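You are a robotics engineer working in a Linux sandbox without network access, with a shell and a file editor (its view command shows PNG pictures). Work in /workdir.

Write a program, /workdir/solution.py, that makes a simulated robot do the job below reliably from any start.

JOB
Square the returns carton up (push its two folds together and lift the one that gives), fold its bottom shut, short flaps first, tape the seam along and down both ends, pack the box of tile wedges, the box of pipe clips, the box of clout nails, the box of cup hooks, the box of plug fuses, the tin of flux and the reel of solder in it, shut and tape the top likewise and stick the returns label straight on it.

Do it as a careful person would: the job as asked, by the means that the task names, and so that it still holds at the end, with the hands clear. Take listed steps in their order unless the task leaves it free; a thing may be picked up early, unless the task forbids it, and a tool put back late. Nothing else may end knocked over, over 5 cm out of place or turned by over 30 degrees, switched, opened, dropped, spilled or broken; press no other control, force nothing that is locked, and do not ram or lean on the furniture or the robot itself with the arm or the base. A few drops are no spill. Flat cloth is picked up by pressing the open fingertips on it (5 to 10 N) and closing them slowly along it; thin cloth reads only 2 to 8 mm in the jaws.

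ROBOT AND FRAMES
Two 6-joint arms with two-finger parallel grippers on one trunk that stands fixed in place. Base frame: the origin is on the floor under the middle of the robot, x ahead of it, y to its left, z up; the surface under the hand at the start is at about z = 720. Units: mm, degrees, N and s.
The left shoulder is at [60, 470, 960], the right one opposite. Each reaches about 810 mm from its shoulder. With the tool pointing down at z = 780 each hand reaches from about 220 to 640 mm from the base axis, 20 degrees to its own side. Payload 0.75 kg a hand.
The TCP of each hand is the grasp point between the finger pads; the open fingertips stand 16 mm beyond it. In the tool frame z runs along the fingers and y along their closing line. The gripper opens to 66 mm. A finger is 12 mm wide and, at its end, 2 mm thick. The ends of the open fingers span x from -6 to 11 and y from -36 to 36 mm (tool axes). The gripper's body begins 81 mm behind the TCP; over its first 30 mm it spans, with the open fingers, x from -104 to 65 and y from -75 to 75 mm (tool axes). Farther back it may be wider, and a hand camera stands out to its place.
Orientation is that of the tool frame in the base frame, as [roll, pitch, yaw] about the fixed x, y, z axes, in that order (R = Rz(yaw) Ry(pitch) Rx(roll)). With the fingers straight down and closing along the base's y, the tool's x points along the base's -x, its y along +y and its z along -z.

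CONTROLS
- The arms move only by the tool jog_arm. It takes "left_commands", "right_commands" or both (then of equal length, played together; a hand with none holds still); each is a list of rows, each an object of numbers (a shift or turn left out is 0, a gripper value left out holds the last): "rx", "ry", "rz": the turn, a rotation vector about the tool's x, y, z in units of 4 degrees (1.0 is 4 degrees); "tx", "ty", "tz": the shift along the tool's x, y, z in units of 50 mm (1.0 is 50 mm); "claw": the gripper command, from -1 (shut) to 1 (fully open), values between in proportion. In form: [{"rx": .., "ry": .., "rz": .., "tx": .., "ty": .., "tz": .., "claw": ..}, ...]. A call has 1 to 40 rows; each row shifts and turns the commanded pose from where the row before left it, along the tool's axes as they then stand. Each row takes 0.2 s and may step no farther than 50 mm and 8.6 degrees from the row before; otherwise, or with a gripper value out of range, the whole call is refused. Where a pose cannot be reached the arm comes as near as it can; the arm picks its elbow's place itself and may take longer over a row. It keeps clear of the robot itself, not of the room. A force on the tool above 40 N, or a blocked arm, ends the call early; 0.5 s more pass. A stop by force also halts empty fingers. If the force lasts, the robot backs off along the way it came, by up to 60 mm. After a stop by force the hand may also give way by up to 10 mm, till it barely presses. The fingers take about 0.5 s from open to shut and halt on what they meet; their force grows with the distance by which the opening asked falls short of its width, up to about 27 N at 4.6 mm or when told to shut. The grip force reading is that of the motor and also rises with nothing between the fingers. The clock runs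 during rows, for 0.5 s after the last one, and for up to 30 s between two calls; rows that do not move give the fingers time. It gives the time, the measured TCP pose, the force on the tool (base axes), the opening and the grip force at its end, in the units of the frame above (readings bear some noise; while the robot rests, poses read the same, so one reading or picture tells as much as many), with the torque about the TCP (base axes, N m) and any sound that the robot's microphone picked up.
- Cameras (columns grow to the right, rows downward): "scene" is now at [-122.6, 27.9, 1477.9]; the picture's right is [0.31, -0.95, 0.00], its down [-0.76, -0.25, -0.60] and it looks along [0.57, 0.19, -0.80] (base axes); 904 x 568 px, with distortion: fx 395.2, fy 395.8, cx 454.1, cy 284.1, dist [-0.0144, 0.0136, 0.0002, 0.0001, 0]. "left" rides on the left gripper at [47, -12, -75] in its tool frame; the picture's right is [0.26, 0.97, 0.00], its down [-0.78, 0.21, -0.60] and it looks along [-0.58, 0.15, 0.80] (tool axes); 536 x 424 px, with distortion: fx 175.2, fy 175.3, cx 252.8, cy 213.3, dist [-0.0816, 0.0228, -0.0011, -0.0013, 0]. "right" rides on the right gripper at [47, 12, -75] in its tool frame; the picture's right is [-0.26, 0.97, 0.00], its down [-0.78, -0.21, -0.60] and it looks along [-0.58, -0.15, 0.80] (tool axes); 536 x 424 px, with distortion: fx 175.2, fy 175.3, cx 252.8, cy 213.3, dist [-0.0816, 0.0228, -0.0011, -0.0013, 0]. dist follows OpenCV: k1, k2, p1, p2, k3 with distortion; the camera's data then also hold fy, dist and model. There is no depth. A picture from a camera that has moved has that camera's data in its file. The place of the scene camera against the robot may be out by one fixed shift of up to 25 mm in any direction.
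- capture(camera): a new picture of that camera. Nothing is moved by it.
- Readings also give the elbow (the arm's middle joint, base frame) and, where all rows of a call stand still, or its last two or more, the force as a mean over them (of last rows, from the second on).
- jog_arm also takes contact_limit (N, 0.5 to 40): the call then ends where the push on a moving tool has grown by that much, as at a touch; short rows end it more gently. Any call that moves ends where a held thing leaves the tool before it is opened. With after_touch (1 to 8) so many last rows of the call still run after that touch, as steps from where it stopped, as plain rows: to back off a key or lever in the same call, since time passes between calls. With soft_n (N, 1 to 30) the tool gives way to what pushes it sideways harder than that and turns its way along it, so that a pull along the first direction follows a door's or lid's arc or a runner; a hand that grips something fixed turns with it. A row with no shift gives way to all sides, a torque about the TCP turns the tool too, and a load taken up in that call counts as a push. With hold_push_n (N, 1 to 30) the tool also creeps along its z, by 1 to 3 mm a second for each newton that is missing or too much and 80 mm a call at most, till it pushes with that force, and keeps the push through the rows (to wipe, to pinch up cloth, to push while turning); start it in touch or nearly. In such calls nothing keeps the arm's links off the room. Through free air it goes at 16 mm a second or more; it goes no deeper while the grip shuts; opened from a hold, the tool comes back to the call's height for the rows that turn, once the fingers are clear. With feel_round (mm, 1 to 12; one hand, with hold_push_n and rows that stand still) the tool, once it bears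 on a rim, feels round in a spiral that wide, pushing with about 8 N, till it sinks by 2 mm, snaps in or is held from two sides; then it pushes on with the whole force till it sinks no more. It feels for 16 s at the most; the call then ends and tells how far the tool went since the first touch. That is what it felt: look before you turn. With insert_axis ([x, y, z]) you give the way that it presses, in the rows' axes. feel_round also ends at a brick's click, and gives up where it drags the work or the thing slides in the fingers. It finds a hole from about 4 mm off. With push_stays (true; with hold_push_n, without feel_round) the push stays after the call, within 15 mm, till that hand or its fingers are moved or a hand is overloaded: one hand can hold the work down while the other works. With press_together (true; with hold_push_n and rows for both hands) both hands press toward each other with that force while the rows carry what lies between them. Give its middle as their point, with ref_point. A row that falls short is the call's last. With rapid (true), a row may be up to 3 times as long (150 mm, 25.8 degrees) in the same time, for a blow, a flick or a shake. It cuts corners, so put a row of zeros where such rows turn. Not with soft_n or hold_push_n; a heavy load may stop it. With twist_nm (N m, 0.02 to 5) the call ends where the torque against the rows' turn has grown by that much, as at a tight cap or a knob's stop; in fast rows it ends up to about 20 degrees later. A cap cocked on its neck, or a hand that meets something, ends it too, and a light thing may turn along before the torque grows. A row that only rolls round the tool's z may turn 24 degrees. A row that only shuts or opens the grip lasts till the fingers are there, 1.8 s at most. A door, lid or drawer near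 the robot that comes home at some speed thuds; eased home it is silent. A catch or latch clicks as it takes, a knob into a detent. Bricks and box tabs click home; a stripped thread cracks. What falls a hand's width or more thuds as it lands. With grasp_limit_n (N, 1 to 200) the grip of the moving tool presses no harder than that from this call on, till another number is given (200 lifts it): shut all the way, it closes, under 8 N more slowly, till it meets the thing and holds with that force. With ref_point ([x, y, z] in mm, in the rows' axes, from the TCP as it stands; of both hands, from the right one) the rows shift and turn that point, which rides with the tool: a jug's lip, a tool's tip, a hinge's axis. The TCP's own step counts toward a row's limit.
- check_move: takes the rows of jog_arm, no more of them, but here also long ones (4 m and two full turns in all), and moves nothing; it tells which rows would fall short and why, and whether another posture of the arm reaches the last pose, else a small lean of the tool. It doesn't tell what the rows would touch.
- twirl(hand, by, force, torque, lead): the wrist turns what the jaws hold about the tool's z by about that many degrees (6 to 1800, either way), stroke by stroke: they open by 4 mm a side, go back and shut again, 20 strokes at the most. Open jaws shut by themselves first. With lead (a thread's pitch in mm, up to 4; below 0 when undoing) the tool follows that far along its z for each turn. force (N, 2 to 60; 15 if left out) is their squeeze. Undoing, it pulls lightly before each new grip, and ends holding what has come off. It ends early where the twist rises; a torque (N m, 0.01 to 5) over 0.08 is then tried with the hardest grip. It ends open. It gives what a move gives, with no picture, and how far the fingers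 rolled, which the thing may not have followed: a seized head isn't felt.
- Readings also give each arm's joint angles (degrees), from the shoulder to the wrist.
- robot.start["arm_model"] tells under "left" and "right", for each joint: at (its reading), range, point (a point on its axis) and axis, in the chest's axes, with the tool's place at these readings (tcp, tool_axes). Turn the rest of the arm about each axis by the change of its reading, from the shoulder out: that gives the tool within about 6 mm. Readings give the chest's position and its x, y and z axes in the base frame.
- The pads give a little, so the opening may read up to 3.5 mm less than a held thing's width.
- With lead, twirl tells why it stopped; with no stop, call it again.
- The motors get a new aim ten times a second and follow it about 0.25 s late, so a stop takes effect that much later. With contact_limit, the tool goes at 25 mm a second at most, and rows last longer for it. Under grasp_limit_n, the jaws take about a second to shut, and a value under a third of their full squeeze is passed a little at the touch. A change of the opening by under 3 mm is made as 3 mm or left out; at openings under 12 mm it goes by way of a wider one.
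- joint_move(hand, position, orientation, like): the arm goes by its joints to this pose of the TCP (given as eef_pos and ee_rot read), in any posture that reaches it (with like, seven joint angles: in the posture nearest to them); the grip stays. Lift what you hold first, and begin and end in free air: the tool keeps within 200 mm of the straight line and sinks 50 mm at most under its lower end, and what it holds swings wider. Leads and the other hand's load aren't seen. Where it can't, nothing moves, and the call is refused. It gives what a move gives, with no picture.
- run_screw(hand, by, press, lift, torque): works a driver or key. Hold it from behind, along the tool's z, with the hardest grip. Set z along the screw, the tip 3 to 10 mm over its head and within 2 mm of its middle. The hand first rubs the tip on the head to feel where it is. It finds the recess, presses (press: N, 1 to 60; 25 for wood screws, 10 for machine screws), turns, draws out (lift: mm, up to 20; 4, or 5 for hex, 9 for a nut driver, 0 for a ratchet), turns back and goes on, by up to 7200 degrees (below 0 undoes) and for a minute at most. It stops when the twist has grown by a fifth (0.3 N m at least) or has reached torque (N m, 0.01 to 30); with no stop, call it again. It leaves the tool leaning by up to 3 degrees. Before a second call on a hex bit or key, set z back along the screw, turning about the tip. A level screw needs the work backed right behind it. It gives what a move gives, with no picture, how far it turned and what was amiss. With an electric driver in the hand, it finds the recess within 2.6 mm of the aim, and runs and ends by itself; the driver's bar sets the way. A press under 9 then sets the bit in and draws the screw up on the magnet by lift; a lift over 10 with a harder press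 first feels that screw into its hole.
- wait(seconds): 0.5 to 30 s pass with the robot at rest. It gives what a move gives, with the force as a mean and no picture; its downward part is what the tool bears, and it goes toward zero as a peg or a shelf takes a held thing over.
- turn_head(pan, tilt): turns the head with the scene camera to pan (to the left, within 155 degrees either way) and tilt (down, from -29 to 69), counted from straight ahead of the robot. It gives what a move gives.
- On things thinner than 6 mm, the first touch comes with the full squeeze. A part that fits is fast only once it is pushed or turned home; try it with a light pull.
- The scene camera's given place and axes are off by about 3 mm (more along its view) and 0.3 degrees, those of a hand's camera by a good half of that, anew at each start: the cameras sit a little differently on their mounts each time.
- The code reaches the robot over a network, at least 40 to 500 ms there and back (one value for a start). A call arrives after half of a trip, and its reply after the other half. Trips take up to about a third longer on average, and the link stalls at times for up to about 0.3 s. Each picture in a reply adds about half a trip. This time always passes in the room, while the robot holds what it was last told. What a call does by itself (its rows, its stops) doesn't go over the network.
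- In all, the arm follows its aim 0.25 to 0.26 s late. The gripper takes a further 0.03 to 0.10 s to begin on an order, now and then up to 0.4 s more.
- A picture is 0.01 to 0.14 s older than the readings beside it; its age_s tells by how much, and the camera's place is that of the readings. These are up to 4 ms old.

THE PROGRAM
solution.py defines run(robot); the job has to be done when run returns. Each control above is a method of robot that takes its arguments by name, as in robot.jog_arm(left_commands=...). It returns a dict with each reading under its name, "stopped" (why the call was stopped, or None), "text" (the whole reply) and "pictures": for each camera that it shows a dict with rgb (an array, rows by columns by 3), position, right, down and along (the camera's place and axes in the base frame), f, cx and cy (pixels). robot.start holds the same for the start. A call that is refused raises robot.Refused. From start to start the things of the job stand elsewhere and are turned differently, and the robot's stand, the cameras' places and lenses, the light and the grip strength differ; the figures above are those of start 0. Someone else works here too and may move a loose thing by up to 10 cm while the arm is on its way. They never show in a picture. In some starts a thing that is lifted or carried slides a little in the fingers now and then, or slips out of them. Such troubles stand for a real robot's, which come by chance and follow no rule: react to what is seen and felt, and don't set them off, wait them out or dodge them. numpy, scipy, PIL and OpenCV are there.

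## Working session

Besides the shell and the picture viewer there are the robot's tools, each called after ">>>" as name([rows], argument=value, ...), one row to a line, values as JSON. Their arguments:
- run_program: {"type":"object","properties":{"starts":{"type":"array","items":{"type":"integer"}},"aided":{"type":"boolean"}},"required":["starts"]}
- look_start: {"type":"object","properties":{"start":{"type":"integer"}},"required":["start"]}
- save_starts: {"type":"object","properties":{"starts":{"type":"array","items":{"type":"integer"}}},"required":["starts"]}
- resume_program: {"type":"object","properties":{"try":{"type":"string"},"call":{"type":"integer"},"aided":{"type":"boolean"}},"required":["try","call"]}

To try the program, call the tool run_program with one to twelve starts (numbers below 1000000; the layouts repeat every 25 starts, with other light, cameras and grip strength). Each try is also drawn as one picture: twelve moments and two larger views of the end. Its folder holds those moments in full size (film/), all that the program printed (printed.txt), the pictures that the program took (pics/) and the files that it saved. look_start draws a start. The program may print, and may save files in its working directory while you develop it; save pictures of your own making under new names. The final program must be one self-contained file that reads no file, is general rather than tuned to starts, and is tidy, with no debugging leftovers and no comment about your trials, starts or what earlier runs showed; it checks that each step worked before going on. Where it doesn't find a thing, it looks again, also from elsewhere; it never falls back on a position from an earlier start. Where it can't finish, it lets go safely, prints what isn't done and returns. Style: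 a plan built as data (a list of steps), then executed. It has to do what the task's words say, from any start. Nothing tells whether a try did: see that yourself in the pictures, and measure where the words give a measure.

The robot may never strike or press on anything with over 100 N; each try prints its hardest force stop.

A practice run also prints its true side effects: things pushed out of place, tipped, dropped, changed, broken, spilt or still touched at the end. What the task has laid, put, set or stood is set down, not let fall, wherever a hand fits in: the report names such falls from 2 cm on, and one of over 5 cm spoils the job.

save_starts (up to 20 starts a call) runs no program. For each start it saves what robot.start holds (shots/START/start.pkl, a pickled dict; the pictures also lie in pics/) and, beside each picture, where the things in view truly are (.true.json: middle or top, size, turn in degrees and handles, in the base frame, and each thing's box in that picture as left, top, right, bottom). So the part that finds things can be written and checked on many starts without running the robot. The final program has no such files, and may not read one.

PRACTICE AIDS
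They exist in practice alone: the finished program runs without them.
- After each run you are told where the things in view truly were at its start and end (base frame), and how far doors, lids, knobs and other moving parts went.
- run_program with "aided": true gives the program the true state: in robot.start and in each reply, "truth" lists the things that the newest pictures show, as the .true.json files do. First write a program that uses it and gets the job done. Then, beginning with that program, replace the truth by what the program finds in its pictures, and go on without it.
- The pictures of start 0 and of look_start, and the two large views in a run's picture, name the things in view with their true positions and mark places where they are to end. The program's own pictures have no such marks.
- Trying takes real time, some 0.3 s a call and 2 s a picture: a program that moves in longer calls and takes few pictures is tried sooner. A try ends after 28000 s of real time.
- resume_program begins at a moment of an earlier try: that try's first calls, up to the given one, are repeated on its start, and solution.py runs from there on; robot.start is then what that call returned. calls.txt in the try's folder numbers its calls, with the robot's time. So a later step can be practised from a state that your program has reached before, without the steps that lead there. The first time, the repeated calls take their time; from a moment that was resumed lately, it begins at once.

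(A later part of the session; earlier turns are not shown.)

```bash
cd /workdir; cat src/z_plan.py src/dev.py; cat w/b.sh; cat src/b_motion.py
```

```text
# ---------------------------------------------------------------- the plan

Step = namedtuple('Step', 'words act check tries', defaults=(5,))
PLAN = [
    Step('find the things', survey, check_survey, 3),
    Step('clear the working room', clear_table, check_cleared, 10),
    Step('lay the flat carton where it can open', lay_out, check_laid_out),
    Step('square the carton up', square, check_square),
    Step('stand it bottom up', stand, partial(check_site, number=0)),
    Step('fold the bottom shut', fold_bottom, check_flaps),
    Step('tape the bottom', tape, check_tape, 9),
    Step('turn the carton over', turn_over, partial(check_site, number=1)),
    *(Step(f'pack the {row[0]}', partial(pack, number=i), partial(check_packed, number=i), 8) for i, row in enumerate(WARES)),
    Step('slide the carton clear of the robot', partial(keep_site, number=2), partial(check_site, number=2)),
    Step('fold the top shut', fold_top, check_flaps),
    Step('tape the top', tape, check_tape, 9),
    Step('stick the label on', stick_label, check_label),
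    Step('press the label down', press_label, check_label_straight, 2),
    Step('leave the tape gun in its place', settle_gun, check_gun),
]


def back_out(bench, side):
    """Takes a hand out of touch: straight up if it has or had the gun, else back the way it came."""
    arm = bench.arms[side]
    with_gun = arm.load is GUN_LOAD
    if arm.held and arm.width < arm.held.width - 8:
        arm.held.thing.near = arm.pose.p
        arm.load, arm.held = NO_LOAD, None
    if not arm.held and arm.load is not LABEL_LOAD and arm.opening == SHUT and arm.width > 1.5:
        bench.grip(**{side: min(arm.width + 16, OPEN)})
    apart = np.array([np.abs(q - arm.aim).sum() for q in arm.trail or [arm.aim]])
    trail = arm.trail[:1 + np.argmax(apart < apart.min() + 3)]
    if with_gun:
        bench.move(10, right=arm.goal.shifted(max(0, 1000 - arm.goal.p[2], 40) * Z))
    elif len(trail) > 1:
        bench.follow(14, **{side: [Knot(q) for q in trail[::-1]]})


def recover(bench):
    """Gets both hands free and empty after something has gone wrong."""
    for side in sorted(SIDES[::-1], key=lambda side: bench.arms[side].held is not None) * 3:
        with suppress(Trouble, bench.robot.Refused):
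            back_out(bench, side)
            if bench.arms[side].held:
                put_back(bench, side)
            bench.rest(side)


def carry_out(bench, step):
    """Does a step and checks it, again if need be. Tells whether it worked."""
    for _ in range(step.tries):
        try:
            step.act(bench)
            step.check(bench)
            return True
        except (Trouble, bench.robot.Refused) as trouble:
            print(f'{step.words}: {trouble}')
            recover(bench)
    return False


def lower(bench, side):
    """Sets what a hand holds down on the nearest free spot of the table."""
    arm = bench.arms[side]
    thing, tool, home, width, _ = arm.held
    for shift in sorted(family(range(-150, 151, 30), range(-150, 151, 30), (0,)), key=norm)[1:]:
        footprint = joined(*(ground(box, 5) for box in thing.blocks(home.shifted(shift))))
        inside = np.all((footprint.centres[:, :2] > bench.low) & (footprint.centres[:, :2] < bench.high))
        if inside and gap_to_blocks(footprint, bench.obstacles()) > 0:
            arm.held = Held(thing, tool.shifted(shift), home.shifted(shift), width)
            with suppress(OutOfReach):
                return put_back(bench, side)


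def give_up(bench):
    """Lets go of whatever a hand still has, low over where it came from, and takes the hands clear."""
    recover(bench)
    with suppress(Trouble, bench.robot.Refused):
        if bench.right.load is LABEL_LOAD:
            return_label(bench)
        for side, arm in bench.arms.items():
            if arm.held:
                lower(bench, side)
    recover(bench)


def run(robot):
    bench = Bench(robot)
    for number, step in enumerate(PLAN):
        if not carry_out(bench, step):
            give_up(bench)
            print('Not done:', '; '.join(later.words for later in PLAN[number:]))
            return
    print('The job is done.')

# ======== DEV ONLY
import pickle,base64,time,traceback,io,sys
I_=lambda v:','.join('%d'%round(x) for x in v)
P_=lambda P:I_([*P.p[:2],yaw_of(P)])
def getcal(s): return [s.left.zero,s.left.base,s.left.mount,s.right.zero,s.right.base,s.right.mount,s.head_shift,s.head_mount]
class PK(pickle.Pickler):
    def persistent_id(s,o):
        if isinstance(o,type) and globals().get(o.__name__) is o and o.__module__==Pose.__module__: return o.__name__
        if isinstance(o,Thing): return 'thing:'+o.name
        if isinstance(o,Load):
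            for n in('NO_LOAD','GUN_LOAD','LABEL_LOAD'):
                if o is globals()[n]: return n
class UPK(pickle.Unpickler):
    def persistent_load(s,n): return type('F',(),{'__new__':lambda *a:None}) if n=='Fit' else s.things[n[6:]] if n.startswith('thing:') else globals()[n]
class Dev(Bench):
    def __init__(s,robot):
        s.n=0; s.snd=[]; s.log=open('log.txt','w'); s.T={}; s.last=robot.start; s.tag=''; s.first=0
        if not RESUME: Bench.__init__(s,robot); return
        class R: start=None
        u=UPK(io.BytesIO(base64.b64decode(RESUME))); last=pickle.load(io.BytesIO(base64.b64decode(RESUME0))); R.start=last; Bench.__init__(s,R); s.robot=robot
        u.things={t.name:t for t in(s.gun,s.label,*s.wares)}; st=u.load()
        for h in SIDES: s.arms[h].__dict__.update(st['arms'][h].__dict__)
        for n,d in st['things'].items(): u.things[n].__dict__.update(d)
        s.__dict__.update(st['own']); s.last=last
    def keep(s,i):
        s.first=i; skip=('robot','log','texts','arms','left','right','wares','gun','label','last','lastfit')
        st=dict(arms=s.arms,things={t.name:{k:v for k,v in t.__dict__.items() if k in('pose','slot','last')} for t in(s.gun,s.label,*s.wares)},own={k:v for k,v in s.__dict__.items() if k not in skip})
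        f=io.BytesIO(); PK(f).dump(st); pickle.dump((s.n,f.getvalue(),pickle.dumps(s.plain())),open(f'state{i:02d}.pk','wb'))
    def plain(s): return {k:v for k,v in s.last.items() if k not in('pictures','truth','arm_model')}
    def say(s,*a): print(*a,file=s.log,flush=True)
    def call(s,control,**k):
        s.n+=1
        try: r=Bench.call(s,control,**k)
        except s.robot.Refused as e: s.say('   REFUSED',control,str(e)[:200]); raise
        if 'left_eef_pos' in r: s.last=r
        s.snd+=['SHORT '+v[:6]+v[-32:] for k_,v in r.items() if 'out of reach' in k_]
        s.texts=getattr(s,'texts',None) or open('texts.txt','w'); print(s.n,control,{k_:v for k_,v in r.items() if isinstance(v,str) or k_=='stopped'},file=s.texts,flush=True)
        if r.get('heard'): s.snd.append('heard:'+r['heard'][:60])
        if control=='capture':
            for t in r.get('truth') or []: s.T[t['name']]=dict(t,seen=s.n)
            c=k['camera']; pickle.dump(dict(cal=getcal(s),pic=r['pictures'][c],truth=r.get('truth'),read=s.plain(),whites=dict(s.whites)),open(f'c{s.n:03d}_{c}.pkl','wb'))
            o=[]
            for n,t in s.T.items():
                if t['seen']!=s.n or c!='scene': continue
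                if n=='returns carton': o.append(f"C {I_(t['centre'])} y{t['yaw']:.0f} t{t['tilt']}")
                elif 'now' in t: o.append(''.join(w[0] for w in n.split()[2:])+f"={t['now']:.0f}")
            s.say(f'   [{s.n}{c[0]}]',*sorted(o))
        return r
    def show(s,hs):
        snd,s.snd=s.snd,[]; f=sys._getframe(2)
        while f.f_code.co_name in('play','follow','tread','move','approach','reach_for','retreat','grip'): f=f.f_back
        s.say(s.n,s.tag or f.f_code.co_name,*[f"{h[0].upper()} {I_(a.pose.p)} e {I_(a.pose.p-a.goal.p)} r{a.pose.angle_to(a.goal):.0f}{' Q'+I_(a.q-a.aim) if np.abs(a.q-a.aim).max()>8 else ''} F {I_(a.force)} w{a.width:.0f}" for h in hs for a in [s.arms[h]]],*snd); s.tag=''
    def play(s,rows,tries=3):
        try: Bench.play(s,rows,tries)
        except Trouble as e: s.say('   TROUBLE',str(e)[:150]); s.show(list(rows)); raise
        s.show(list(rows))
    def grip(s,**k): Bench.grip(s,**k); s.tag='grip'; s.show(list(k))
    def true(s,th):
        t=s.T.get('red tape gun' if th is s.gun else th.name)
        if not t or not th.pose: return ''
        P=on_table(*t['handles'][0][:2],t['yaw']) if th is s.gun else on_table(*t['centre'][:2],t['yaw']+90*(th is s.label))
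        return 'err '+I_([*(th.pose.p-P.p)[:2],wrap(yaw_of(th.pose)-yaw_of(P),1 if getattr(th,'round',0) else 180)])
    def sight(s,*a,**k): s.lastfit=Bench.sight(s,*a,**k); return s.lastfit
    def confirm(s,th,view):
        was=th.pose
        try: return Bench.confirm(s,th,view)
        finally: now,th.pose=th.pose,s.lastfit.pose; s.say('   hand sees',th.name,'q%.2f'%s.lastfit.quality,P_(was),'->',P_(s.lastfit.pose),s.true(th)); th.pose=now
    def find(s,th,views):
        Bench.find(s,th,views); s.say('   find',th.name,len(views),P_(th.pose)+' q%.2f m%.2f p%.2f'%s.lastfit[2:5],s.true(th))
    def leads(s,th,views,near):
        L=Bench.leads(s,th,views,near)
        if not L or not sure(L[0]): s.say('   leads',th.name,len(views),[P_(f.pose)+' q%.2f m%.2f p%.2f s%.2f'%f[2:6] for f in L[:2]])
        return L
    def sight_carton(s,*a,**k): f=Bench.sight_carton(s,*a,**k); s.say('   carton',P_(s.carton.pose),'->',P_(f.pose),I_(f.shape),'q%.2f'%f.quality); return f
def _wrap(name,tell):
    f=globals()[name]
    def g(*a,**k): r=f(*a,**k); tell(r,*a); return r
    globals()[name]=g
B=[]
_wrap('tape_cover',lambda r,*a:B[0].say('   cover %.2f'%r))
_wrap('stuck_label',lambda r,*a:B[0].say('   label',I_([*B[0].carton.pose.local(r.pose.p)[:2],wrap(yaw_of(r.pose)-yaw_of(B[0].carton.pose),180)]),'q%.2f'%r.quality))
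_wrap('calibrate',lambda r,*a:B[0].say('   calibrated',r))
_wrap('sight_tube',lambda r,b:b.say('   tube',P_(b.carton.pose),'%.0f'%b.carton.angle))
def run(robot):
    b=Dev(robot); B[:]=[b]; globals()['print']=lambda *a,**k:(__import__('builtins').print(*a,**k),k or b.say('!!',*a))
    try:
        for i,step in list(enumerate(PLAN))[b.first:LAST+1]:
            b.keep(i); b.say(f"== {i} {step.words} n={b.n} t={b.last.get('t',0):.0f} cpu={time.process_time():.0f}")
            if ONCE: step=step._replace(tries=ONCE)
            if not carry_out(b,step): print('FAILED at',i); give_up(b); return
        b.keep(i+1); b.say(f"== end n={b.n} t={b.last.get('t',0):.0f} cpu={time.process_time():.0f}"); print('done')
    except Exception: b.say(traceback.format_exc()[-900:]); print('CRASH',traceback.format_exc()[-200:])
_wrap('feel_table',lambda r,b,p:b.say('   felt',p.side,np.round(b.arms[p.side].base,1)))
def resync(b):
    for a in b.arms.values(): a.read(b.robot.start); a.restart(); a.opening=a.width if a.width>3 else 0
    b.rest()
_take=take_gun
def take_gun(b):
    _take(b); b.capture('scene')
#!/bin/bash
# b.sh LAST ONCE [RUNDIR STEP] : build a dev solution.py (stop after step LAST; ONCE=max tries or 0; resume at STEP)
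cd /workdir
python3 - "$@" <<'Q'
import sys,pickle,base64,glob,os
a=b=''
if len(sys.argv)>3:
    d=sorted(glob.glob(f'runs/{sys.argv[3]}*'))[-1]; n,a,b=pickle.load(open(f'{d}/state{int(sys.argv[4]):02d}.pk','rb')); a,b=(base64.b64encode(x).decode() for x in(a,b)); print('resume',d[5:],'call',n)
src=''.join(open(f).read() for f in sorted(glob.glob('src/[a-z]_*.py')))+f'\nLAST,ONCE={sys.argv[1]},{sys.argv[2]}\nRESUME={a!r}\nRESUME0={b!r}\n'+open('src/dev.py').read()+(open(os.environ['EXP']).read() if os.environ.get('EXP') else '')
compile(src,'solution.py','exec'); open('solution.py','w').write(src)
Q
python3 - <<'Q'
import os,pickle,runpy
os.chdir('/workdir/w/dry'); G=runpy.run_path('/workdir/solution.py')
class R: start=pickle.load(open('/workdir/shots/7/start.pkl','rb'))
G['Dev'](R)
Q

# ---------------------------------------------------------------- moving the arms

STIFFNESS = vec(75, 265, 227, 80, 150, 12)
# How far each joint rests from its aim: by its load, by friction and by friction under load; and the doubt in that.
LAG = np.array([[0, 0.08, 0.04, 0.3, 0.15, 0], [0.12, 0.2, 0.1, 0.25, 0.2, 0.2], [0, 0.07, 0.09, 0, 0, 0]]).T
LAG_DOUBT = np.array([[0.01, 0.08, 0.06, 0.6, 0.5, 0.01], [0.08] * 6, [0.01, 0.03, 0.03, 0.01, 0.01, 0.01]]).T
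OPEN, SHUT = 66.0, 0.0
NO_PUSH = np.zeros(3)
Way = namedtuple('Way', 'pose opening push', defaults=(None, NO_PUSH))
Knot = namedtuple('Knot', 'q opening push', defaults=(None, NO_PUSH))
Load = namedtuple('Load', 'balls weight centre point up')
NO_LOAD = Load(np.zeros((0, 4)), 0.0, np.zeros(3), TIP * Z, None)


def gravity_torques(side, q):
    k = links(side, q)
    fore = unit(k.wrist - k.elbow)
    masses = [(0.8, (SHOULDER[side] + k.elbow) / 2, 2), (0.45, k.elbow + 120 * fore, 3),
              (0.35, k.wrist - 40 * fore, 4), (0.8, k.wrist + 85 * k.tool.R[:, 2], 6)]
    origins = [SHOULDER[side], SHOULDER[side], k.elbow, k.wrist, k.wrist, k.wrist]
    out = np.zeros(6)
    for mass, at, joints in masses:
        for i in range(joints):
            arm, axis = at - origins[i], k.axes[i]
            out[i] += 9.81e-3 * mass * (arm[0] * axis[1] - arm[1] * axis[0])
    return out


def lag_terms(side, q, drag):
    weight = gravity_torques(side, q)
    return np.column_stack([weight, -drag, -drag * np.abs(weight)])


def across(orders):
    """Joint aims of the arms (row, arm, joint), changed so that a wrist passes its straight posture in one pure step.

    Returns all but the first, each with the number of the row that it stems from."""
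    orders[..., 4] = np.copysign(np.maximum(np.abs(orders[..., 4]), 2), orders[..., 4])
    out, stems = [], []
    for i, (a, b) in enumerate(zip(orders, orders[1:])):
        passing = a[:, 4] * b[:, 4] < 0
        for end in (a, b) if passing.any() else ():
            out.append((a + b) / 2)
            out[-1][passing, 4] = np.copysign(2, end[passing, 4])
        out.append(b)
        stems += [i] * (len(out) - len(stems))
    return list(zip(out, stems))


class Arm:
    """One arm: turns true tool poses into commands and readings into true poses."""

    def __init__(self, side):
        self.side = side
        self.zero, self.base, self.mount = np.zeros(6), np.zeros(3), np.zeros(6)
        self.sent = self.order = self.aim = self.q = None
        self.lag, self.rests, self.exact = LAG.copy(), [], False
        self.load, self.borne, self.held, self.trail = NO_LOAD, 0.0, None, []
        self.drag, self.push, self.opening = np.zeros(6), np.zeros(3), OPEN

    def read(self, reply):
        side = self.side
        self.q = np.delete(reply[side + '_joint angles'], 2)
        self.raw = Pose(vec(*reply[side + '_eef_pos']), from_euler(reply[side + '_ee_rot']))
        self.force = vec(*reply[side + '_contact_force'])
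        self.width, self.squeeze = reply[side + '_gripper_width'], reply[side + '_grasp_force']

    def restart(self):
        """Takes the measured pose for the commanded one, as the robot does after a stop."""
        self.sent, self.order, self.aim, self.exact = self.raw, self.q, self.q, False
        self.drag, self.push = np.zeros(6), np.zeros(3)

    def fall_short(self, before, after, text):
        """Works out what stays commanded when a row between two joint aims ends as a reply's text tells."""
        short = re.search(r'short by ([\d.]+)', text)
        length = norm(links(self.side, before).tool.p - links(self.side, after).tool.p) + 1e-6
        self.order = after + min(float(short.group(1)) / length if short else 0, 1) * (before - after)
        if short and abs(self.q[4]) < 5:
            self.order += (self.q[3] - self.order[3]) * vec(0, 0, 0, 1, 0, -1)
        self.sent = links(self.side, self.order).tool

    def true_pose(self, q):
        return links(self.side, q + self.zero).tool.shifted(self.base)

    @property
    def pose(self):
        return self.true_pose(self.q)

    @property
    def goal(self):
        return self.true_pose(self.aim)

    @property
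    def abandoned(self):
        """Whether the robot has dropped the commanded pose unannounced: the arm stands far off it with no force."""
        return abs(self.q[0] - self.order[0]) > 5 and norm(self.force) < 6

    def options(self, pose):
        return postures(self.side, pose.shifted(-self.base)) - self.zero

    def solve(self, pose, near):
        q = min(self.options(pose), key=lambda a: np.abs(a - near).sum())
        if margin(q) < 1:
            raise OutOfReach(f'the {self.side} hand cannot reach {pose.p.round()}')
        return q

    def learn(self):
        """Refits the joints' lag to where the arm has come to rest in free air."""
        if self.borne or abs(self.q[4]) < 12 or self.q[2] < 35 or np.abs(self.q - self.order).max() > 4:
            return
        self.rests.append((lag_terms(self.side, self.q, self.drag), self.q - self.order))
        terms, errors = map(np.array, zip(*self.rests))
        for i in range(6):
            prior = (0.3 / LAG_DOUBT[i]) ** 2
            self.lag[i] = np.linalg.solve(terms[:, i].T @ terms[:, i] + np.diag(prior),
                                          terms[:, i].T @ errors[:, i] + prior * LAG[i])

    def head_for(self, knot):
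        """The joint aims that make the soft joints stand at a knot while the tool bears its load and pushes."""
        self.drag = np.clip(self.drag + (knot.q - self.aim) / 0.4, -1, 1)
        self.aim, self.push = knot.q, knot.push
        self.borne += np.clip(self.load.weight - self.borne, -1.5, 1.5)
        R, lift = links(self.side, self.aim).tool.R, self.borne * Z
        torque = np.cross(R @ self.load.point, self.push) + np.cross(R @ self.load.centre, lift)
        give = np.degrees(jacobian(self.side, self.aim).T @ np.append(self.push + lift, torque) / 1000 / STIFFNESS)
        order = self.aim + give - (self.lag * lag_terms(self.side, self.aim, self.drag)).sum(1)
        order[2] = max(order[2], UPPER_BEND + 6)
        return np.clip(order, LIMITS[:, 0] + 0.5, LIMITS[:, 1] - 0.5)

    def row(self, order, opening):
        """The row for jog_arm that leads on to the given joint aims."""
        delta = self.sent.inverse() @ links(self.side, order).tool
        turn = to_rotvec(delta.R)
        part = min(1, 49.5 / (norm(delta.p) + 1e-9), 8.55 / (norm(turn) + 1e-9))
        shift, turn = part * delta.p, part * turn
        self.sent, self.order = self.sent @ Pose(shift, from_rotvec(turn)), order
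        row = dict(zip(('tx', 'ty', 'tz', 'rx', 'ry', 'rz'), [*(shift / 50).tolist(), *(turn / 4).tolist()]))
        if opening is not None:
            row['claw'], self.opening = claw(opening), opening
        return row


def slack(knots):
    """Knots that leave the jaws as they are and do not push."""
    return [Knot(knot.q) for knot in knots]


def moved(side, knots, shift):
    """Knots with the tool shifted a little."""
    def move(q):
        slopes = jacobian(side, q) * np.repeat((1, 200), 3)[:, None]
        return q + np.degrees(np.linalg.solve(slopes.T @ slopes + 100 * np.eye(6), shift @ slopes[:3]))

    return [knot._replace(q=move(knot.q)) for knot in knots]


def shortfalls(reply):
    """What a reply tells of rows that were out of reach, by hand."""
    return {key.split()[0]: text for key, text in reply.items() if 'out of reach' in key}


def claw(opening):
    return float(2 * opening / OPEN - 1)


class Rig:
    """The robot with both arms."""

    def __init__(self, robot):
        self.robot = robot
        self.arms = {side: Arm(side) for side in SIDES}
        self.left, self.right = self.arms['left'], self.arms['right']
        self.head_shift, self.head_mount, self.whites, self.heard = np.zeros(3), np.zeros(6), {}, ''
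        for arm in self.arms.values():
            arm.read(robot.start)
            arm.restart()

    def call(self, control, **arguments):
        reply = getattr(self.robot, control)(**arguments)
        if 'left_eef_pos' in reply:
            for arm in self.arms.values():
                arm.read(reply)
                arm.exact &= arm.side not in shortfalls(reply)
        self.heard += reply.get('heard') or ''
        if reply.get('stopped') or not shortfalls(reply) and any(arm.abandoned for arm in self.arms.values()):
            for arm in self.arms.values():
                arm.restart()
            raise Trouble(reply.get('stopped') or 'an arm was blocked after its last row')
        return reply

    def move(self, step=30, turn=6, **ways):
        """Takes one or both hands straight to a pose or Way each."""
        ways = {side: way if isinstance(way, Way) else Way(way) for side, way in ways.items()}
        count = max(max(norm(way.pose.p - self.arms[side].goal.p) / 25, way.pose.angle_to(self.arms[side].goal) / 8, 1)
                    for side, way in ways.items())
        knots = {}
        for side, way in ways.items():
            arm = self.arms[side]
            knots[side] = [Knot(arm.aim)]
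            for f in np.linspace(0, 1, math.ceil(count) + 1)[1:]:
                q = arm.solve(arm.goal.toward(way.pose, f), knots[side][-1].q)
                knots[side].append(Knot(q, way.opening, arm.push + f * (way.push - arm.push)))
        self.follow(step, turn, **{side: run[1:] for side, run in knots.items()})

    def follow(self, step=30, turn=6, **knots):
        """Takes one or both arms through Knots, side by side, at most step mm and turn degrees in a row."""
        rows = {side: [] for side in knots}
        last = {side: Knot(self.arms[side].aim, None, self.arms[side].push) for side in knots}
        for pair in zip(*knots.values()):
            target = dict(zip(knots, pair))
            count = max(self.rows_needed(side, last[side], knot, step, turn) for side, knot in target.items())
            for side, (q, opening, push) in target.items():
                rows[side] += [Knot(last[side].q + f * (q - last[side].q), opening,
                                    last[side].push + f * (push - last[side].push)) for f in np.arange(1, count + 1) / count]
            last = target
        self.play(rows)

    @staticmethod
    def rows_needed(side, a, b, step, turn):
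        poses = [links(side, q).tool for q in np.linspace(a.q, b.q, 5)]
        pace = max(max(norm(u.p - v.p) / step, u.angle_to(v) / turn) for u, v in zip(poses, poses[1:]))
        return math.ceil(max(4 * pace, np.abs(b.q - a.q).max() / 8, norm(b.push - a.push) / 5, 1) - 0.05)

    def play(self, knots, tries=3):
        """Sends one row for each knot. An arm that sticks at its straight wrist is bent through it from where it is."""
        arms = [self.arms[side] for side in knots]
        for arm in arms:
            arm.trail += [knot.q for knot in knots[arm.side]]
        orders = [[arm.order] + [arm.head_for(knot) for knot in knots[arm.side]] for arm in arms]
        rows = across(np.array(orders).swapaxes(0, 1))
        while rows:
            passed = [[arm.order for arm in arms]] + [order for order, _ in rows[:40]]
            reply = self.call('jog_arm', **{arm.side + '_commands': [arm.row(order[i], knots[arm.side][stem].opening)
                                                                    for order, stem in rows[:40]] for i, arm in enumerate(arms)})
            short = shortfalls(reply)
            if not short:
                rows = rows[40:]
                continue
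            number, tries = min(int(re.search(r'\d+', text).group()) for text in short.values()), tries - 1
            for arm, before, after in zip(arms, passed[number - 1], passed[number]):
                arm.fall_short(before, after, short.get(arm.side, ''))
            if not tries or any(abs(self.arms[side].q[4]) > 5 for side in short):
                for arm in arms:
                    arm.aim, arm.push = arm.q, NO_PUSH
                raise Trouble('an arm fell short at ' + ' and '.join(short.values()))
            through = np.array([arm.order for arm in arms])
            through[:, 4] = passed[number][:, 4]
            rows = [(through, rows[number - 1][1])] + rows[number - 1:]

    def pin(self, side):
        """Tells the robot an arm's present aim outright, so that it is known exactly again."""
        arm = self.arms[side]
        pose = links(side, arm.order).tool
        self.call('joint_move', hand=side, position=pose.p.tolist(), orientation=to_euler(pose.R),
                  like=np.insert(arm.order, 2, 0).tolist())
        arm.sent, arm.exact = pose, True

    def grip(self, **openings):
        """Sets the jaws' openings while the hands stay as they are."""
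        self.call('jog_arm', **{side + '_commands': [{'claw': claw(opening)}] for side, opening in openings.items()})
        for side, opening in openings.items():
            self.arms[side].opening = opening
```

```bash
cd /workdir/runs; for s in 300 302 304 296 314 319; do echo "== $s"; cut -c1-260 123_start$s/printed.txt; done; ls 123_start300; head -c 1500 123_start300/calls.txt; echo; tail -30 123_start300/calls.txt | cut -c1-200
```

```text
== 300
pack the reel of solder: stopped in row 14 (left hand): the held thing left the tool; the commanded pose is now the measured one
pack the reel of solder: no hand can bring the reel of solder into the carton
pack the reel of solder: no hand can bring the reel of solder into the carton
pack the reel of solder: no hand can bring the reel of solder into the carton
pack the reel of solder: no hand can bring the reel of solder into the carton
pack the reel of solder: no hand can bring the reel of solder into the carton
pack the reel of solder: no hand can bring the reel of solder into the carton
pack the reel of solder: no hand can bring the reel of solder into the carton
Not done: pack the reel of solder; slide the carton clear of the robot; fold the top shut; tape the top; stick the label on; press the label down; leave the tape gun in its place
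== 302
tape the bottom: the tape does not cover the seam
tape the bottom: stopped in row 9 (right hand): the held thing left the tool; the commanded pose is now the measured one
tape the bottom: stopped in row 17 (right hand): the held thing left the tool; the commanded pose is now the measured one
pack the tin of flux: stopped in row 15 (left hand): the held thing left the tool; the commanded pose is now the measured one
pack the tin of flux: the tin of flux is nowhere to be seen
pack the tin of flux: the tin of flux is nowhere to be seen
pack the tin of flux: the tin of flux is nowhere to be seen
pack the tin of flux: the tin of flux is nowhere to be seen
pack the tin of flux: the tin of flux is nowhere to be seen
pack the tin of flux: the tin of flux is nowhere to be seen
pack the tin of flux: the tin of flux is nowhere to be seen
Not done: pack the tin of flux; pack the reel of solder; slide the carton clear of the robot; fold the top shut; tape the top; stick the label on; press the label down; leave the tape gun in its place
== 304
tape the bottom: stopped in row 16 (right hand): the force on the tool passed its limit at 40 N (the readings are from after the stop); the commanded pose is now the measured one
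tape the top: stopped in row 16 (right hand): the force on the tool passed its limit at 40 N (the readings are from after the stop); the commanded pose is now the measured one
The job is done.
== 296
tape the top: stopped in row 1 (right hand): the force on the tool passed its limit at 40 N (the readings are from after the stop); the commanded pose is now the measured one
The job is done.
== 314
clear the working room: stopped in row 4 (left hand): the held thing left the tool; the commanded pose is now the measured one
pack the reel of solder: the reel of solder is not where it was
The job is done.
== 319
pack the box of clout nails: stopped in row 5 (left hand): the held thing left the tool; the commanded pose is now the measured one
tape the top: the tape does not cover the seam
The job is done.
calls.txt
film
film.png
pics
printed.txt
solution.py
1 1.3 s turn_head
2 3.9 s jog_arm
3 5.0 s joint_move
4 8.7 s jog_arm
5 10.0 s joint_move
6 10.4 s capture
7 13.9 s jog_arm
8 14.3 s capture
9 18.8 s jog_arm
10 19.3 s capture
11 23.2 s jog_arm
12 23.6 s capture
13 31.7 s jog_arm
14 32.1 s capture
15 38.0 s jog_arm
16 38.6 s capture
17 45.2 s jog_arm
18 45.7 s capture
19 52.0 s jog_arm
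20 52.4 s capture
21 57.5 s jog_arm
22 57.9 s capture
23 61.0 s jog_arm
24 61.4 s capture
25 66.3 s jog_arm
26 66.7 s capture
27 70.8 s jog_arm
28 71.3 s capture
29 77.2 s jog_arm
30 77.6 s capture
31 82.1 s jog_arm
32 85.3 s jog_arm
33 85.7 s capture
34 90.2 s jog_arm
35 90.6 s capture
36 94.6 s jog_arm
37 95.1 s capture
38 102.8 s jog_arm
39 103.2 s capture
40 109.2 s jog_arm
41 109.7 s capture
42 116.2 s jog_arm
43 116.6 s capture
44 122.9 s jog_arm
45 123.3 s capture
46 128.4 s jog_arm
47 128.8 s capture
48 131.8 s jog_arm
49 132.3 s capture
50 137.3 s jog_arm
51 137.8 s capture
52 142.0 s jog_arm
53 142.6 s capture
54 148.6 s jog_arm
55 149.0 s capture
56 153.4 s jog_arm
57 176.8 s capture
58 206.3 s capture
59 207.3 s capture
60 215.8 s jog_arm
61 217.1 s jog_arm
62 217.4 s capture
63 219.6 s jog_arm
64 220.0 s capture
65 222.1 s jog_arm
66 223.9 s jog_arm
67 225.8 s jog_arm
68 227.6 s jog_arm
69 231.9 s jog_arm
70 234.9 s jog_arm
71 236.2 s jog_arm
72 238.7 s jog_arm
73 241.6 s jog_arm
74 242.0 s capture
75 242.9 s capture
76 244.0 s capture
77 250.4 s jog_arm
78 251.7 s jog_arm
79 254.8 s jog_arm
80 256.4 s jog_arm
81 261.9 s jog_arm
82 
322 1030.1 s capture
323 1033.8 s jog_arm
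324 1037.2 s jog_arm
325 1038.7 s jog_arm
326 1039.1 s capture
327 1042.6 s jog_arm
328 1047.3 s jog_arm
329 1047.7 s capture
330 1051.4 s jog_arm
331 1055.5 s jog_arm
332 1055.9 s capture
333 1060.0 s jog_arm
334 1062.8 s jog_arm
335 1063.2 s capture
336 1065.9 s jog_arm
337 1069.4 s jog_arm
338 1069.7 s capture
339 1073.3 s jog_arm
340 1076.7 s jog_arm
341 1077.0 s capture
342 1080.3 s jog_arm
343 1083.2 s jog_arm
344 1083.5 s capture
345 1086.5 s jog_arm
346 1088.8 s capture
347 1090.2 s capture
348 1091.5 s capture
349 1093.2 s capture
350 1094.9 s capture
351 1096.3 s capture
```

```bash
cd /workdir; cat src/l_tape.py
```

```text
# ---------------------------------------------------------------- taping

def gun_grip(lean):
    """The tool in the gun's axes. Lifted, the gun sinks till its handle bears on the hand."""
    return tips_at((60, 0, 7), rot_y(-lean) @ DOWN)


ROLLER, GUN_HOLD = vec(235.3, -33.5, GUN_LIFT), gun_grip(36)
GUN_BALLS = np.array([[u, 0, 0, 17] for u in range(-50, 80, 20)]
                     + [[133 + 29 * c, 25 + 29 * s, 0, 25] for c, s in map(cos_sin, range(0, 360, 30))]
                     + [[u, v, w, 12] for u, v in ((190, -15), (205, -15), (235, -33)) for w in (-17, 0, 17)], float)
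GUN_LOAD = Load(np.column_stack([GUN_HOLD.local(GUN_BALLS[:, :3] + GUN_LIFT * Z), GUN_BALLS[:, 3]]), 4.5,
                GUN_HOLD.local((130, 10, GUN_LIFT)), GUN_HOLD.local(ROLLER), GUN_HOLD.R.T @ Z)
# The knots of the tape's way at which the roller meets the far wall, holds the flaps and meets the near wall.
ON_FAR_WALL, HOLDING, ON_NEAR_WALL = 2, 22, 44


def roller_station(carton, blocks, x, z, slopes, like=None, push=(0, 0), facing=(0, 0), sway=(0,)):
    """The gun with its roller on the seam's line, z above the top, and its nose down by one of some slopes.

    The roller lies flat on the card, which keeps it in line, and a little askew about the way that the card faces."""
    slopes, rolls, yaws = family(slopes, sway, sway).T
    skew = from_rotvec(-5 * vec(facing[0], 0, facing[1]))
    R = skew @ np.array([rot_z(yaw) @ rot_x(roll) @ rot_y(-slope) @ frame(Y, x=-X) for slope, roll, yaw in zip(slopes, rolls, yaws)])
    cost = (np.abs(rolls) + np.abs(yaws)) / 6 + (np.abs(slopes - like) / 20 if like else 0)
    return Station(carton.pose @ Pose(vec(x, 0, carton.top + z) - R @ ROLLER, R) @ GUN_HOLD, SHUT,
                   carton.pose.R @ vec(push[0], 0, push[1]), blocks, [carton.body()], cost)


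def tape_stations(carton, blocks):
    """Up the far wall, along the top, down the near wall, and there the blade tipped into the tape.

    The wrist has to pass its straight posture, which it does with the roller just off the top's far end."""
    at, steep, sloping, flat = partial(roller_station, carton, blocks), range(70, 96, 5), range(42, 83, 4), range(14, 71, 4)
    start, end = (46, 54) if carton.top == BOTTOM_UP else (43, 48)
    way = [at(-136 - gap, -start, steep[2:], 88, (force, 0)) for gap, force in ((25, 0), (8, 0), (0, 6))]
    way += [at(-136, -down, steep[2:], 85, (6, 0)) for down in (30, 15, 5)]
    way += [at(-124 - 12 * c, 12 * s, steep, 80, (3, -2 * s), (-c * s, s)) for c, s in map(cos_sin, (0, 30, 60, 90))]
    way += [at(-114, 12, steep, 75, (1.5, -5), (0, 1))] + [at(-114, 21, sloping, 55, sway=range(-8, 9, 4))] * 7
    way += [at(x, 12, sloping, 60, (1.5, -min(9, (x + 132) / 4.5)), (0, 1)) for x in range(-114, 127, 12)]
    way += [at(x, z, flat, like, push, cos_sin(facing)) for x, z, like, push, facing in (
        (136, 12, 50, (2, -4), 90), (148, 10, 40, (3, -1), 70), (150, 5, 30, (2, -1), 45), (150, -2, 16, (2, -2), 20),
        (141, -12, 16, (0, -3), 0), (137, -16, 16, (-7, -3), 0), (137, -32, 16, (-7, -3), 0), (137, -end, 16, (-7, -3), 0),
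        (137, -end, 26, (-7, -2), 0), (137, -end, 34, (-7, -2), 0))]
    for slope in (42, 50, 56, 61):
        c, s = cos_sin(slope)
        way.append(at(125 + max(12, 24.5 * s - 11 * c), -end, (slope,), None, (-5, 0), ((61 - slope) / 25, 0)))
    return way + [at(x, z, (58,)) for x, z in ((145, -end), (178, -end), (180, 40))]


def straddle_stations(carton, blocks):
    """The open left jaws press both long flaps shut, far enough from the near end to keep the carton from tipping.

    They leave sideways, from under the right hand."""
    leans, yaws, rolls = family(range(30, 61, 10), range(-30, 1, 10), (0, 180)).T
    R = carton.pose.R @ np.array([rot_z(yaw) @ rot_y(lean) @ DOWN @ rot_z(roll) for lean, yaw, roll in zip(leans, yaws, rolls)])
    way = [(62, 0, up, force) for up, force in ((80, 0), (44, 2), (20, 14), (3, 14), (3, 0))]
    way += [(72, -15, 12, 0), (95, -50, 26, 0), (117, -80, 50, 0)]
    return [Station(tips_at(carton.pose @ (x, y, carton.top + up), R), OPEN, -force * Z, blocks, carton.walls(), np.abs(yaws) / 60)
            for x, y, up, force in way]


def steady_stations(carton, blocks):
    """The shut left fingertips hold the carton down beside the seam."""
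    leans, yaws, rolls = family((30, 45, 60), range(-120, -29, 30), (0, 180)).T
    R = carton.pose.R @ np.array([rot_z(yaw) @ rot_y(lean) @ DOWN @ rot_z(roll) for lean, yaw, roll in zip(leans, yaws, rolls)])
    return [Station(tips_at(carton.pose @ (-20, -68, carton.top + up), R), SHUT, -force * Z, blocks, carton.walls(),
                    np.abs(leans - 50) / 40 + np.abs(yaws + 90) / 60) for up, force in ((65, 0), (8, 0), (3, 14))]


def gun_rise(bench, pose):
    """The slant at which the gun leaves a pose on the table, clear of the robot's slab behind it and of things ahead."""
    rises = family((0, 0.18, 0.35), (-0.4, -0.2, 0, 0.2), (1,))
    lifted = pose @ (GUN_BALLS[:, :3] + GUN_LIFT * Z) + (vec(40, 60, 80)[:, None, None] * rises)[:, :, None]
    gaps = gap_to_blocks(Balls(lifted, GUN_BALLS[:, 3]), [SLAB, *bench.obstacles(bench.gun)]).min(0)
    return rises[(np.minimum(gaps, 35) - 5 * np.abs(rises - RISE).sum(1)).argmax()]


def take_gun(bench):
    """Just above the handle the hand sees too little of the gun to place it, so it looks from farther off first."""
    gun, arm = bench.gun, bench.right
    gun.pose = bench.confirm(gun, bench.peek('right', gun.pose @ gun.middle, Z / 2))
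    heights = (70, 50, 30, 15, 0)
    down = bench.plan('right', [swivelled(gun.pose @ gun_grip(34), up * Z, 50, bench.things(gun)) for up in heights])
    bench.reach_for(down)
    seen = bench.sight(gun, [bench.capture('right')], size=150)
    along, across, _ = gun.pose.local(seen.pose @ (60 * X)) - 60 * X
    if seen.merit < 0.3 or abs(along) > 28 or abs(across) > 9:
        raise Trouble('the tape gun is not where it was')
    bench.tread([down], 1, None, 12)
    if arm.pose.p[2] < arm.goal.p[2] + 14:
        bench.grip(right=SHUT)
    if not 16 < arm.width < 27:
        raise Trouble('the grip has missed the tape gun')
    home, rise = bench.gun_home, gun_rise(bench, gun.pose)
    arm.load, arm.held, gun.pose = GUN_LOAD, Held(gun, home @ GUN_HOLD, home, arm.width, gun_rise(bench, home)), None
    lift = [moved('right', [Knot(knot.q)], up * (rise - Z))[0] for knot, up in zip(down.knots, heights)]
    bench.follow(12, right=lift[::-1])


def roller_miss(bench, axis):
    """How far along an axis the roller is beyond where it should be."""
    return (bench.right.pose @ GUN_LOAD.point - bench.right.goal @ GUN_LOAD.point) @ axis


def gun_offset(view, arm):
    """How far to the side of where it should be the roller is, going by the roll in a picture of the upright gun."""
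    offsets = np.arange(-50, 51)
    samples = Samples(view, arm.pose @ GUN_HOLD.inverse() @ family(offsets + GUN_LIFT, (-29,), range(115, 150, 2))[:, ::-1])
    tints = np.clip(samples.red - samples.blue, 0.5, 1.1).reshape(len(offsets), -1).mean(1)
    bands = np.convolve(tints, np.ones(49) / 49, 'same')
    if bands.max() < 0.95:
        raise Trouble('the tape gun does not sit in the hand as it should')
    return 1.3 * np.average(offsets, weights=np.maximum(bands - bands.max() + 0.04, 0))


def bear(bench, knots, axis):
    """Goes on along an axis till the roller bears there as hard as the first knot asks. Returns the knots shifted by that."""
    for _ in range(3):
        miss = roller_miss(bench, axis)
        if abs(miss) < 3:
            break
        knots = moved('right', knots, 0.8 * np.clip(miss, -8, 10) * axis)
        bench.follow(5, 3, right=knots[:1])
        if miss < 0:
            break
    return knots


def start_tape(bench, run):
    """Lays the tape up the far wall and on to the top. Returns the rest of the way.

    The gun gives in the jaws, the more the weaker their grip, so the hand goes on till the tape is heard to take."""
    seam, across, _ = bench.carton.pose.R.T
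    knots = moved('right', run.knots, -(gun_offset(bench.capture('scene'), bench.right) + roller_miss(bench, across)) * across)
    inward, shift, bench.heard = seam + 0.17 * Z, 0, ''
    bench.follow(5, 3, right=knots[1:ON_FAR_WALL + 1])
    while 'rip' not in bench.heard and shift < 110 - 2.5 * bench.right.squeeze:
        shift += 6
        bench.follow(5, 3, right=moved('right', [knots[ON_FAR_WALL]], shift * inward))
    shifts = [shift + more for more in (5, 9, 12, 12)] + [share * (shift + 12) for share in (0.9, 0.7, 0.5, 0.3, 0.15)]
    climb = [moved('right', [knot], by * inward)[0] for knot, by in zip(knots[ON_FAR_WALL:], shifts)]
    bench.follow(5, 3, right=climb + knots[ON_FAR_WALL + len(climb):HOLDING + 1])
    if 'rip' not in bench.heard or roller_miss(bench, seam) < -12:
        raise Trouble('the tape has not come on to the top')
    return knots[HOLDING:]


def roll_down(bench, knot):
    """Runs the roller down a wall to a knot. Where it sticks, it is urged on harder."""
    for force in (0, 3, 6, 9):
        bench.follow(5, 3, right=[knot._replace(push=knot.push - force * Z)])
        if roller_miss(bench, Z) < 6:
            return


def end_tape(bench, knots):
    """Lays the tape along the top and down the near wall, and cuts it."""
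    seam, wall = bench.carton.pose.R[:, 0], ON_NEAR_WALL - HOLDING
    bench.follow(6, 3, right=knots[1:wall + 1])
    knots = knots[wall:]
    for _ in range(2):
        knots = bear(bench, knots, -seam)[1:]
        roll_down(bench, knots[0])
    bench.follow(5, 3, right=knots[1:])


def tape(bench):
    carton = bench.carton
    keep_site(bench, 0 if carton.top == BOTTOM_UP else 2, bench.gun)
    blocks = bench.things(bench.gun)
    run = bench.plan('right', tape_stations(carton, blocks), turn=11, beside=[None], load=GUN_LOAD)
    first, holding, second = (bench.swept('right', run.knots[a:b], GUN_LOAD)
                              for a, b in ((0, HOLDING + 1), (HOLDING, HOLDING + 1), (HOLDING, None)))
    press = bench.plan('left', straddle_stations(carton, blocks), want=35, beside=[None, None, None, first, holding])
    steady = bench.plan('left', steady_stations(carton, blocks), beside=[second])
    folds = dict(carton.folds)
    bench.reach_for(press)
    bench.tread([press], 1, 4, 8)
    carton.folds.update(dict.fromkeys(LONG, 90))
    try:
        take_gun(bench)
        bench.reach_for(run)
        knots = start_tape(bench, run)
    finally:
        carton.folds = folds
    bench.tread([press], 4, None, 12)
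    bench.grip(left=SHUT)
    bench.approach(steady, [*blocks, carton.body()])
    bench.tread([steady], 1, None, 8)
    end_tape(bench, knots)
    bench.retreat(steady)
    bench.rest('left')
    put_back(bench, 'right')


def tape_cover(view, carton, points):
    """The share of some points on the seam's line at which the picture is more orange than to both sides of them."""
    def tint(offsets):
        samples = Samples(view, carton.pose @ (points[:, None] + np.array(offsets)[:, None] * Y + carton.top * Z))
        return np.median(samples.red - samples.blue, 1)

    return np.mean(tint(range(-12, 13, 4)) > np.maximum(tint(range(-66, -37, 4)), tint(range(38, 67, 4))) + 0.1)


def check_tape(bench):
    carton, view = bench.carton, bench.look()
    carton.folds.update(dict.fromkeys(LONG, 90))
    bench.follow_carton(view)
    if tape_cover(view, carton, family(range(-114, 115, 4), (0,), (0,))) < 0.95:
        carton.folds.update(dict.fromkeys(LONG, SPRUNG))
        raise Trouble('the tape does not cover the seam')
    behind = bench.peek('right', carton.pose @ (-HALF_LENGTH, 0, carton.top - 30), -carton.pose.R[:, 0])
    for end, picture, x in (('near', view, HALF_LENGTH + 2), ('far', behind, -HALF_LENGTH - 2)):
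        if tape_cover(picture, carton, family((x,), (0,), range(-38, -11, 2))) < 0.8:
            raise Trouble(f'the tape does not run down the {end} end')


def gun_misplaced(bench):
    """Whether the gun is seen to lie off its place, from above and from close by."""
    gun, view = bench.gun, bench.review(bench.gun)
    bench.find(gun, [view, *bench.look_at(gun.pose @ gun.middle)])
    return norm(gun.pose @ gun.middle - bench.gun_home @ gun.middle) > 28 or gun.pose.angle_to(bench.gun_home) > 16


def settle_gun(bench):
    """Sets the gun in its place once more if it has come to lie off it."""
    if gun_misplaced(bench):
        take_gun(bench)
        put_back(bench, 'right')


def check_gun(bench):
    if gun_misplaced(bench):
        raise Trouble('the tape gun is not back in its place')
```

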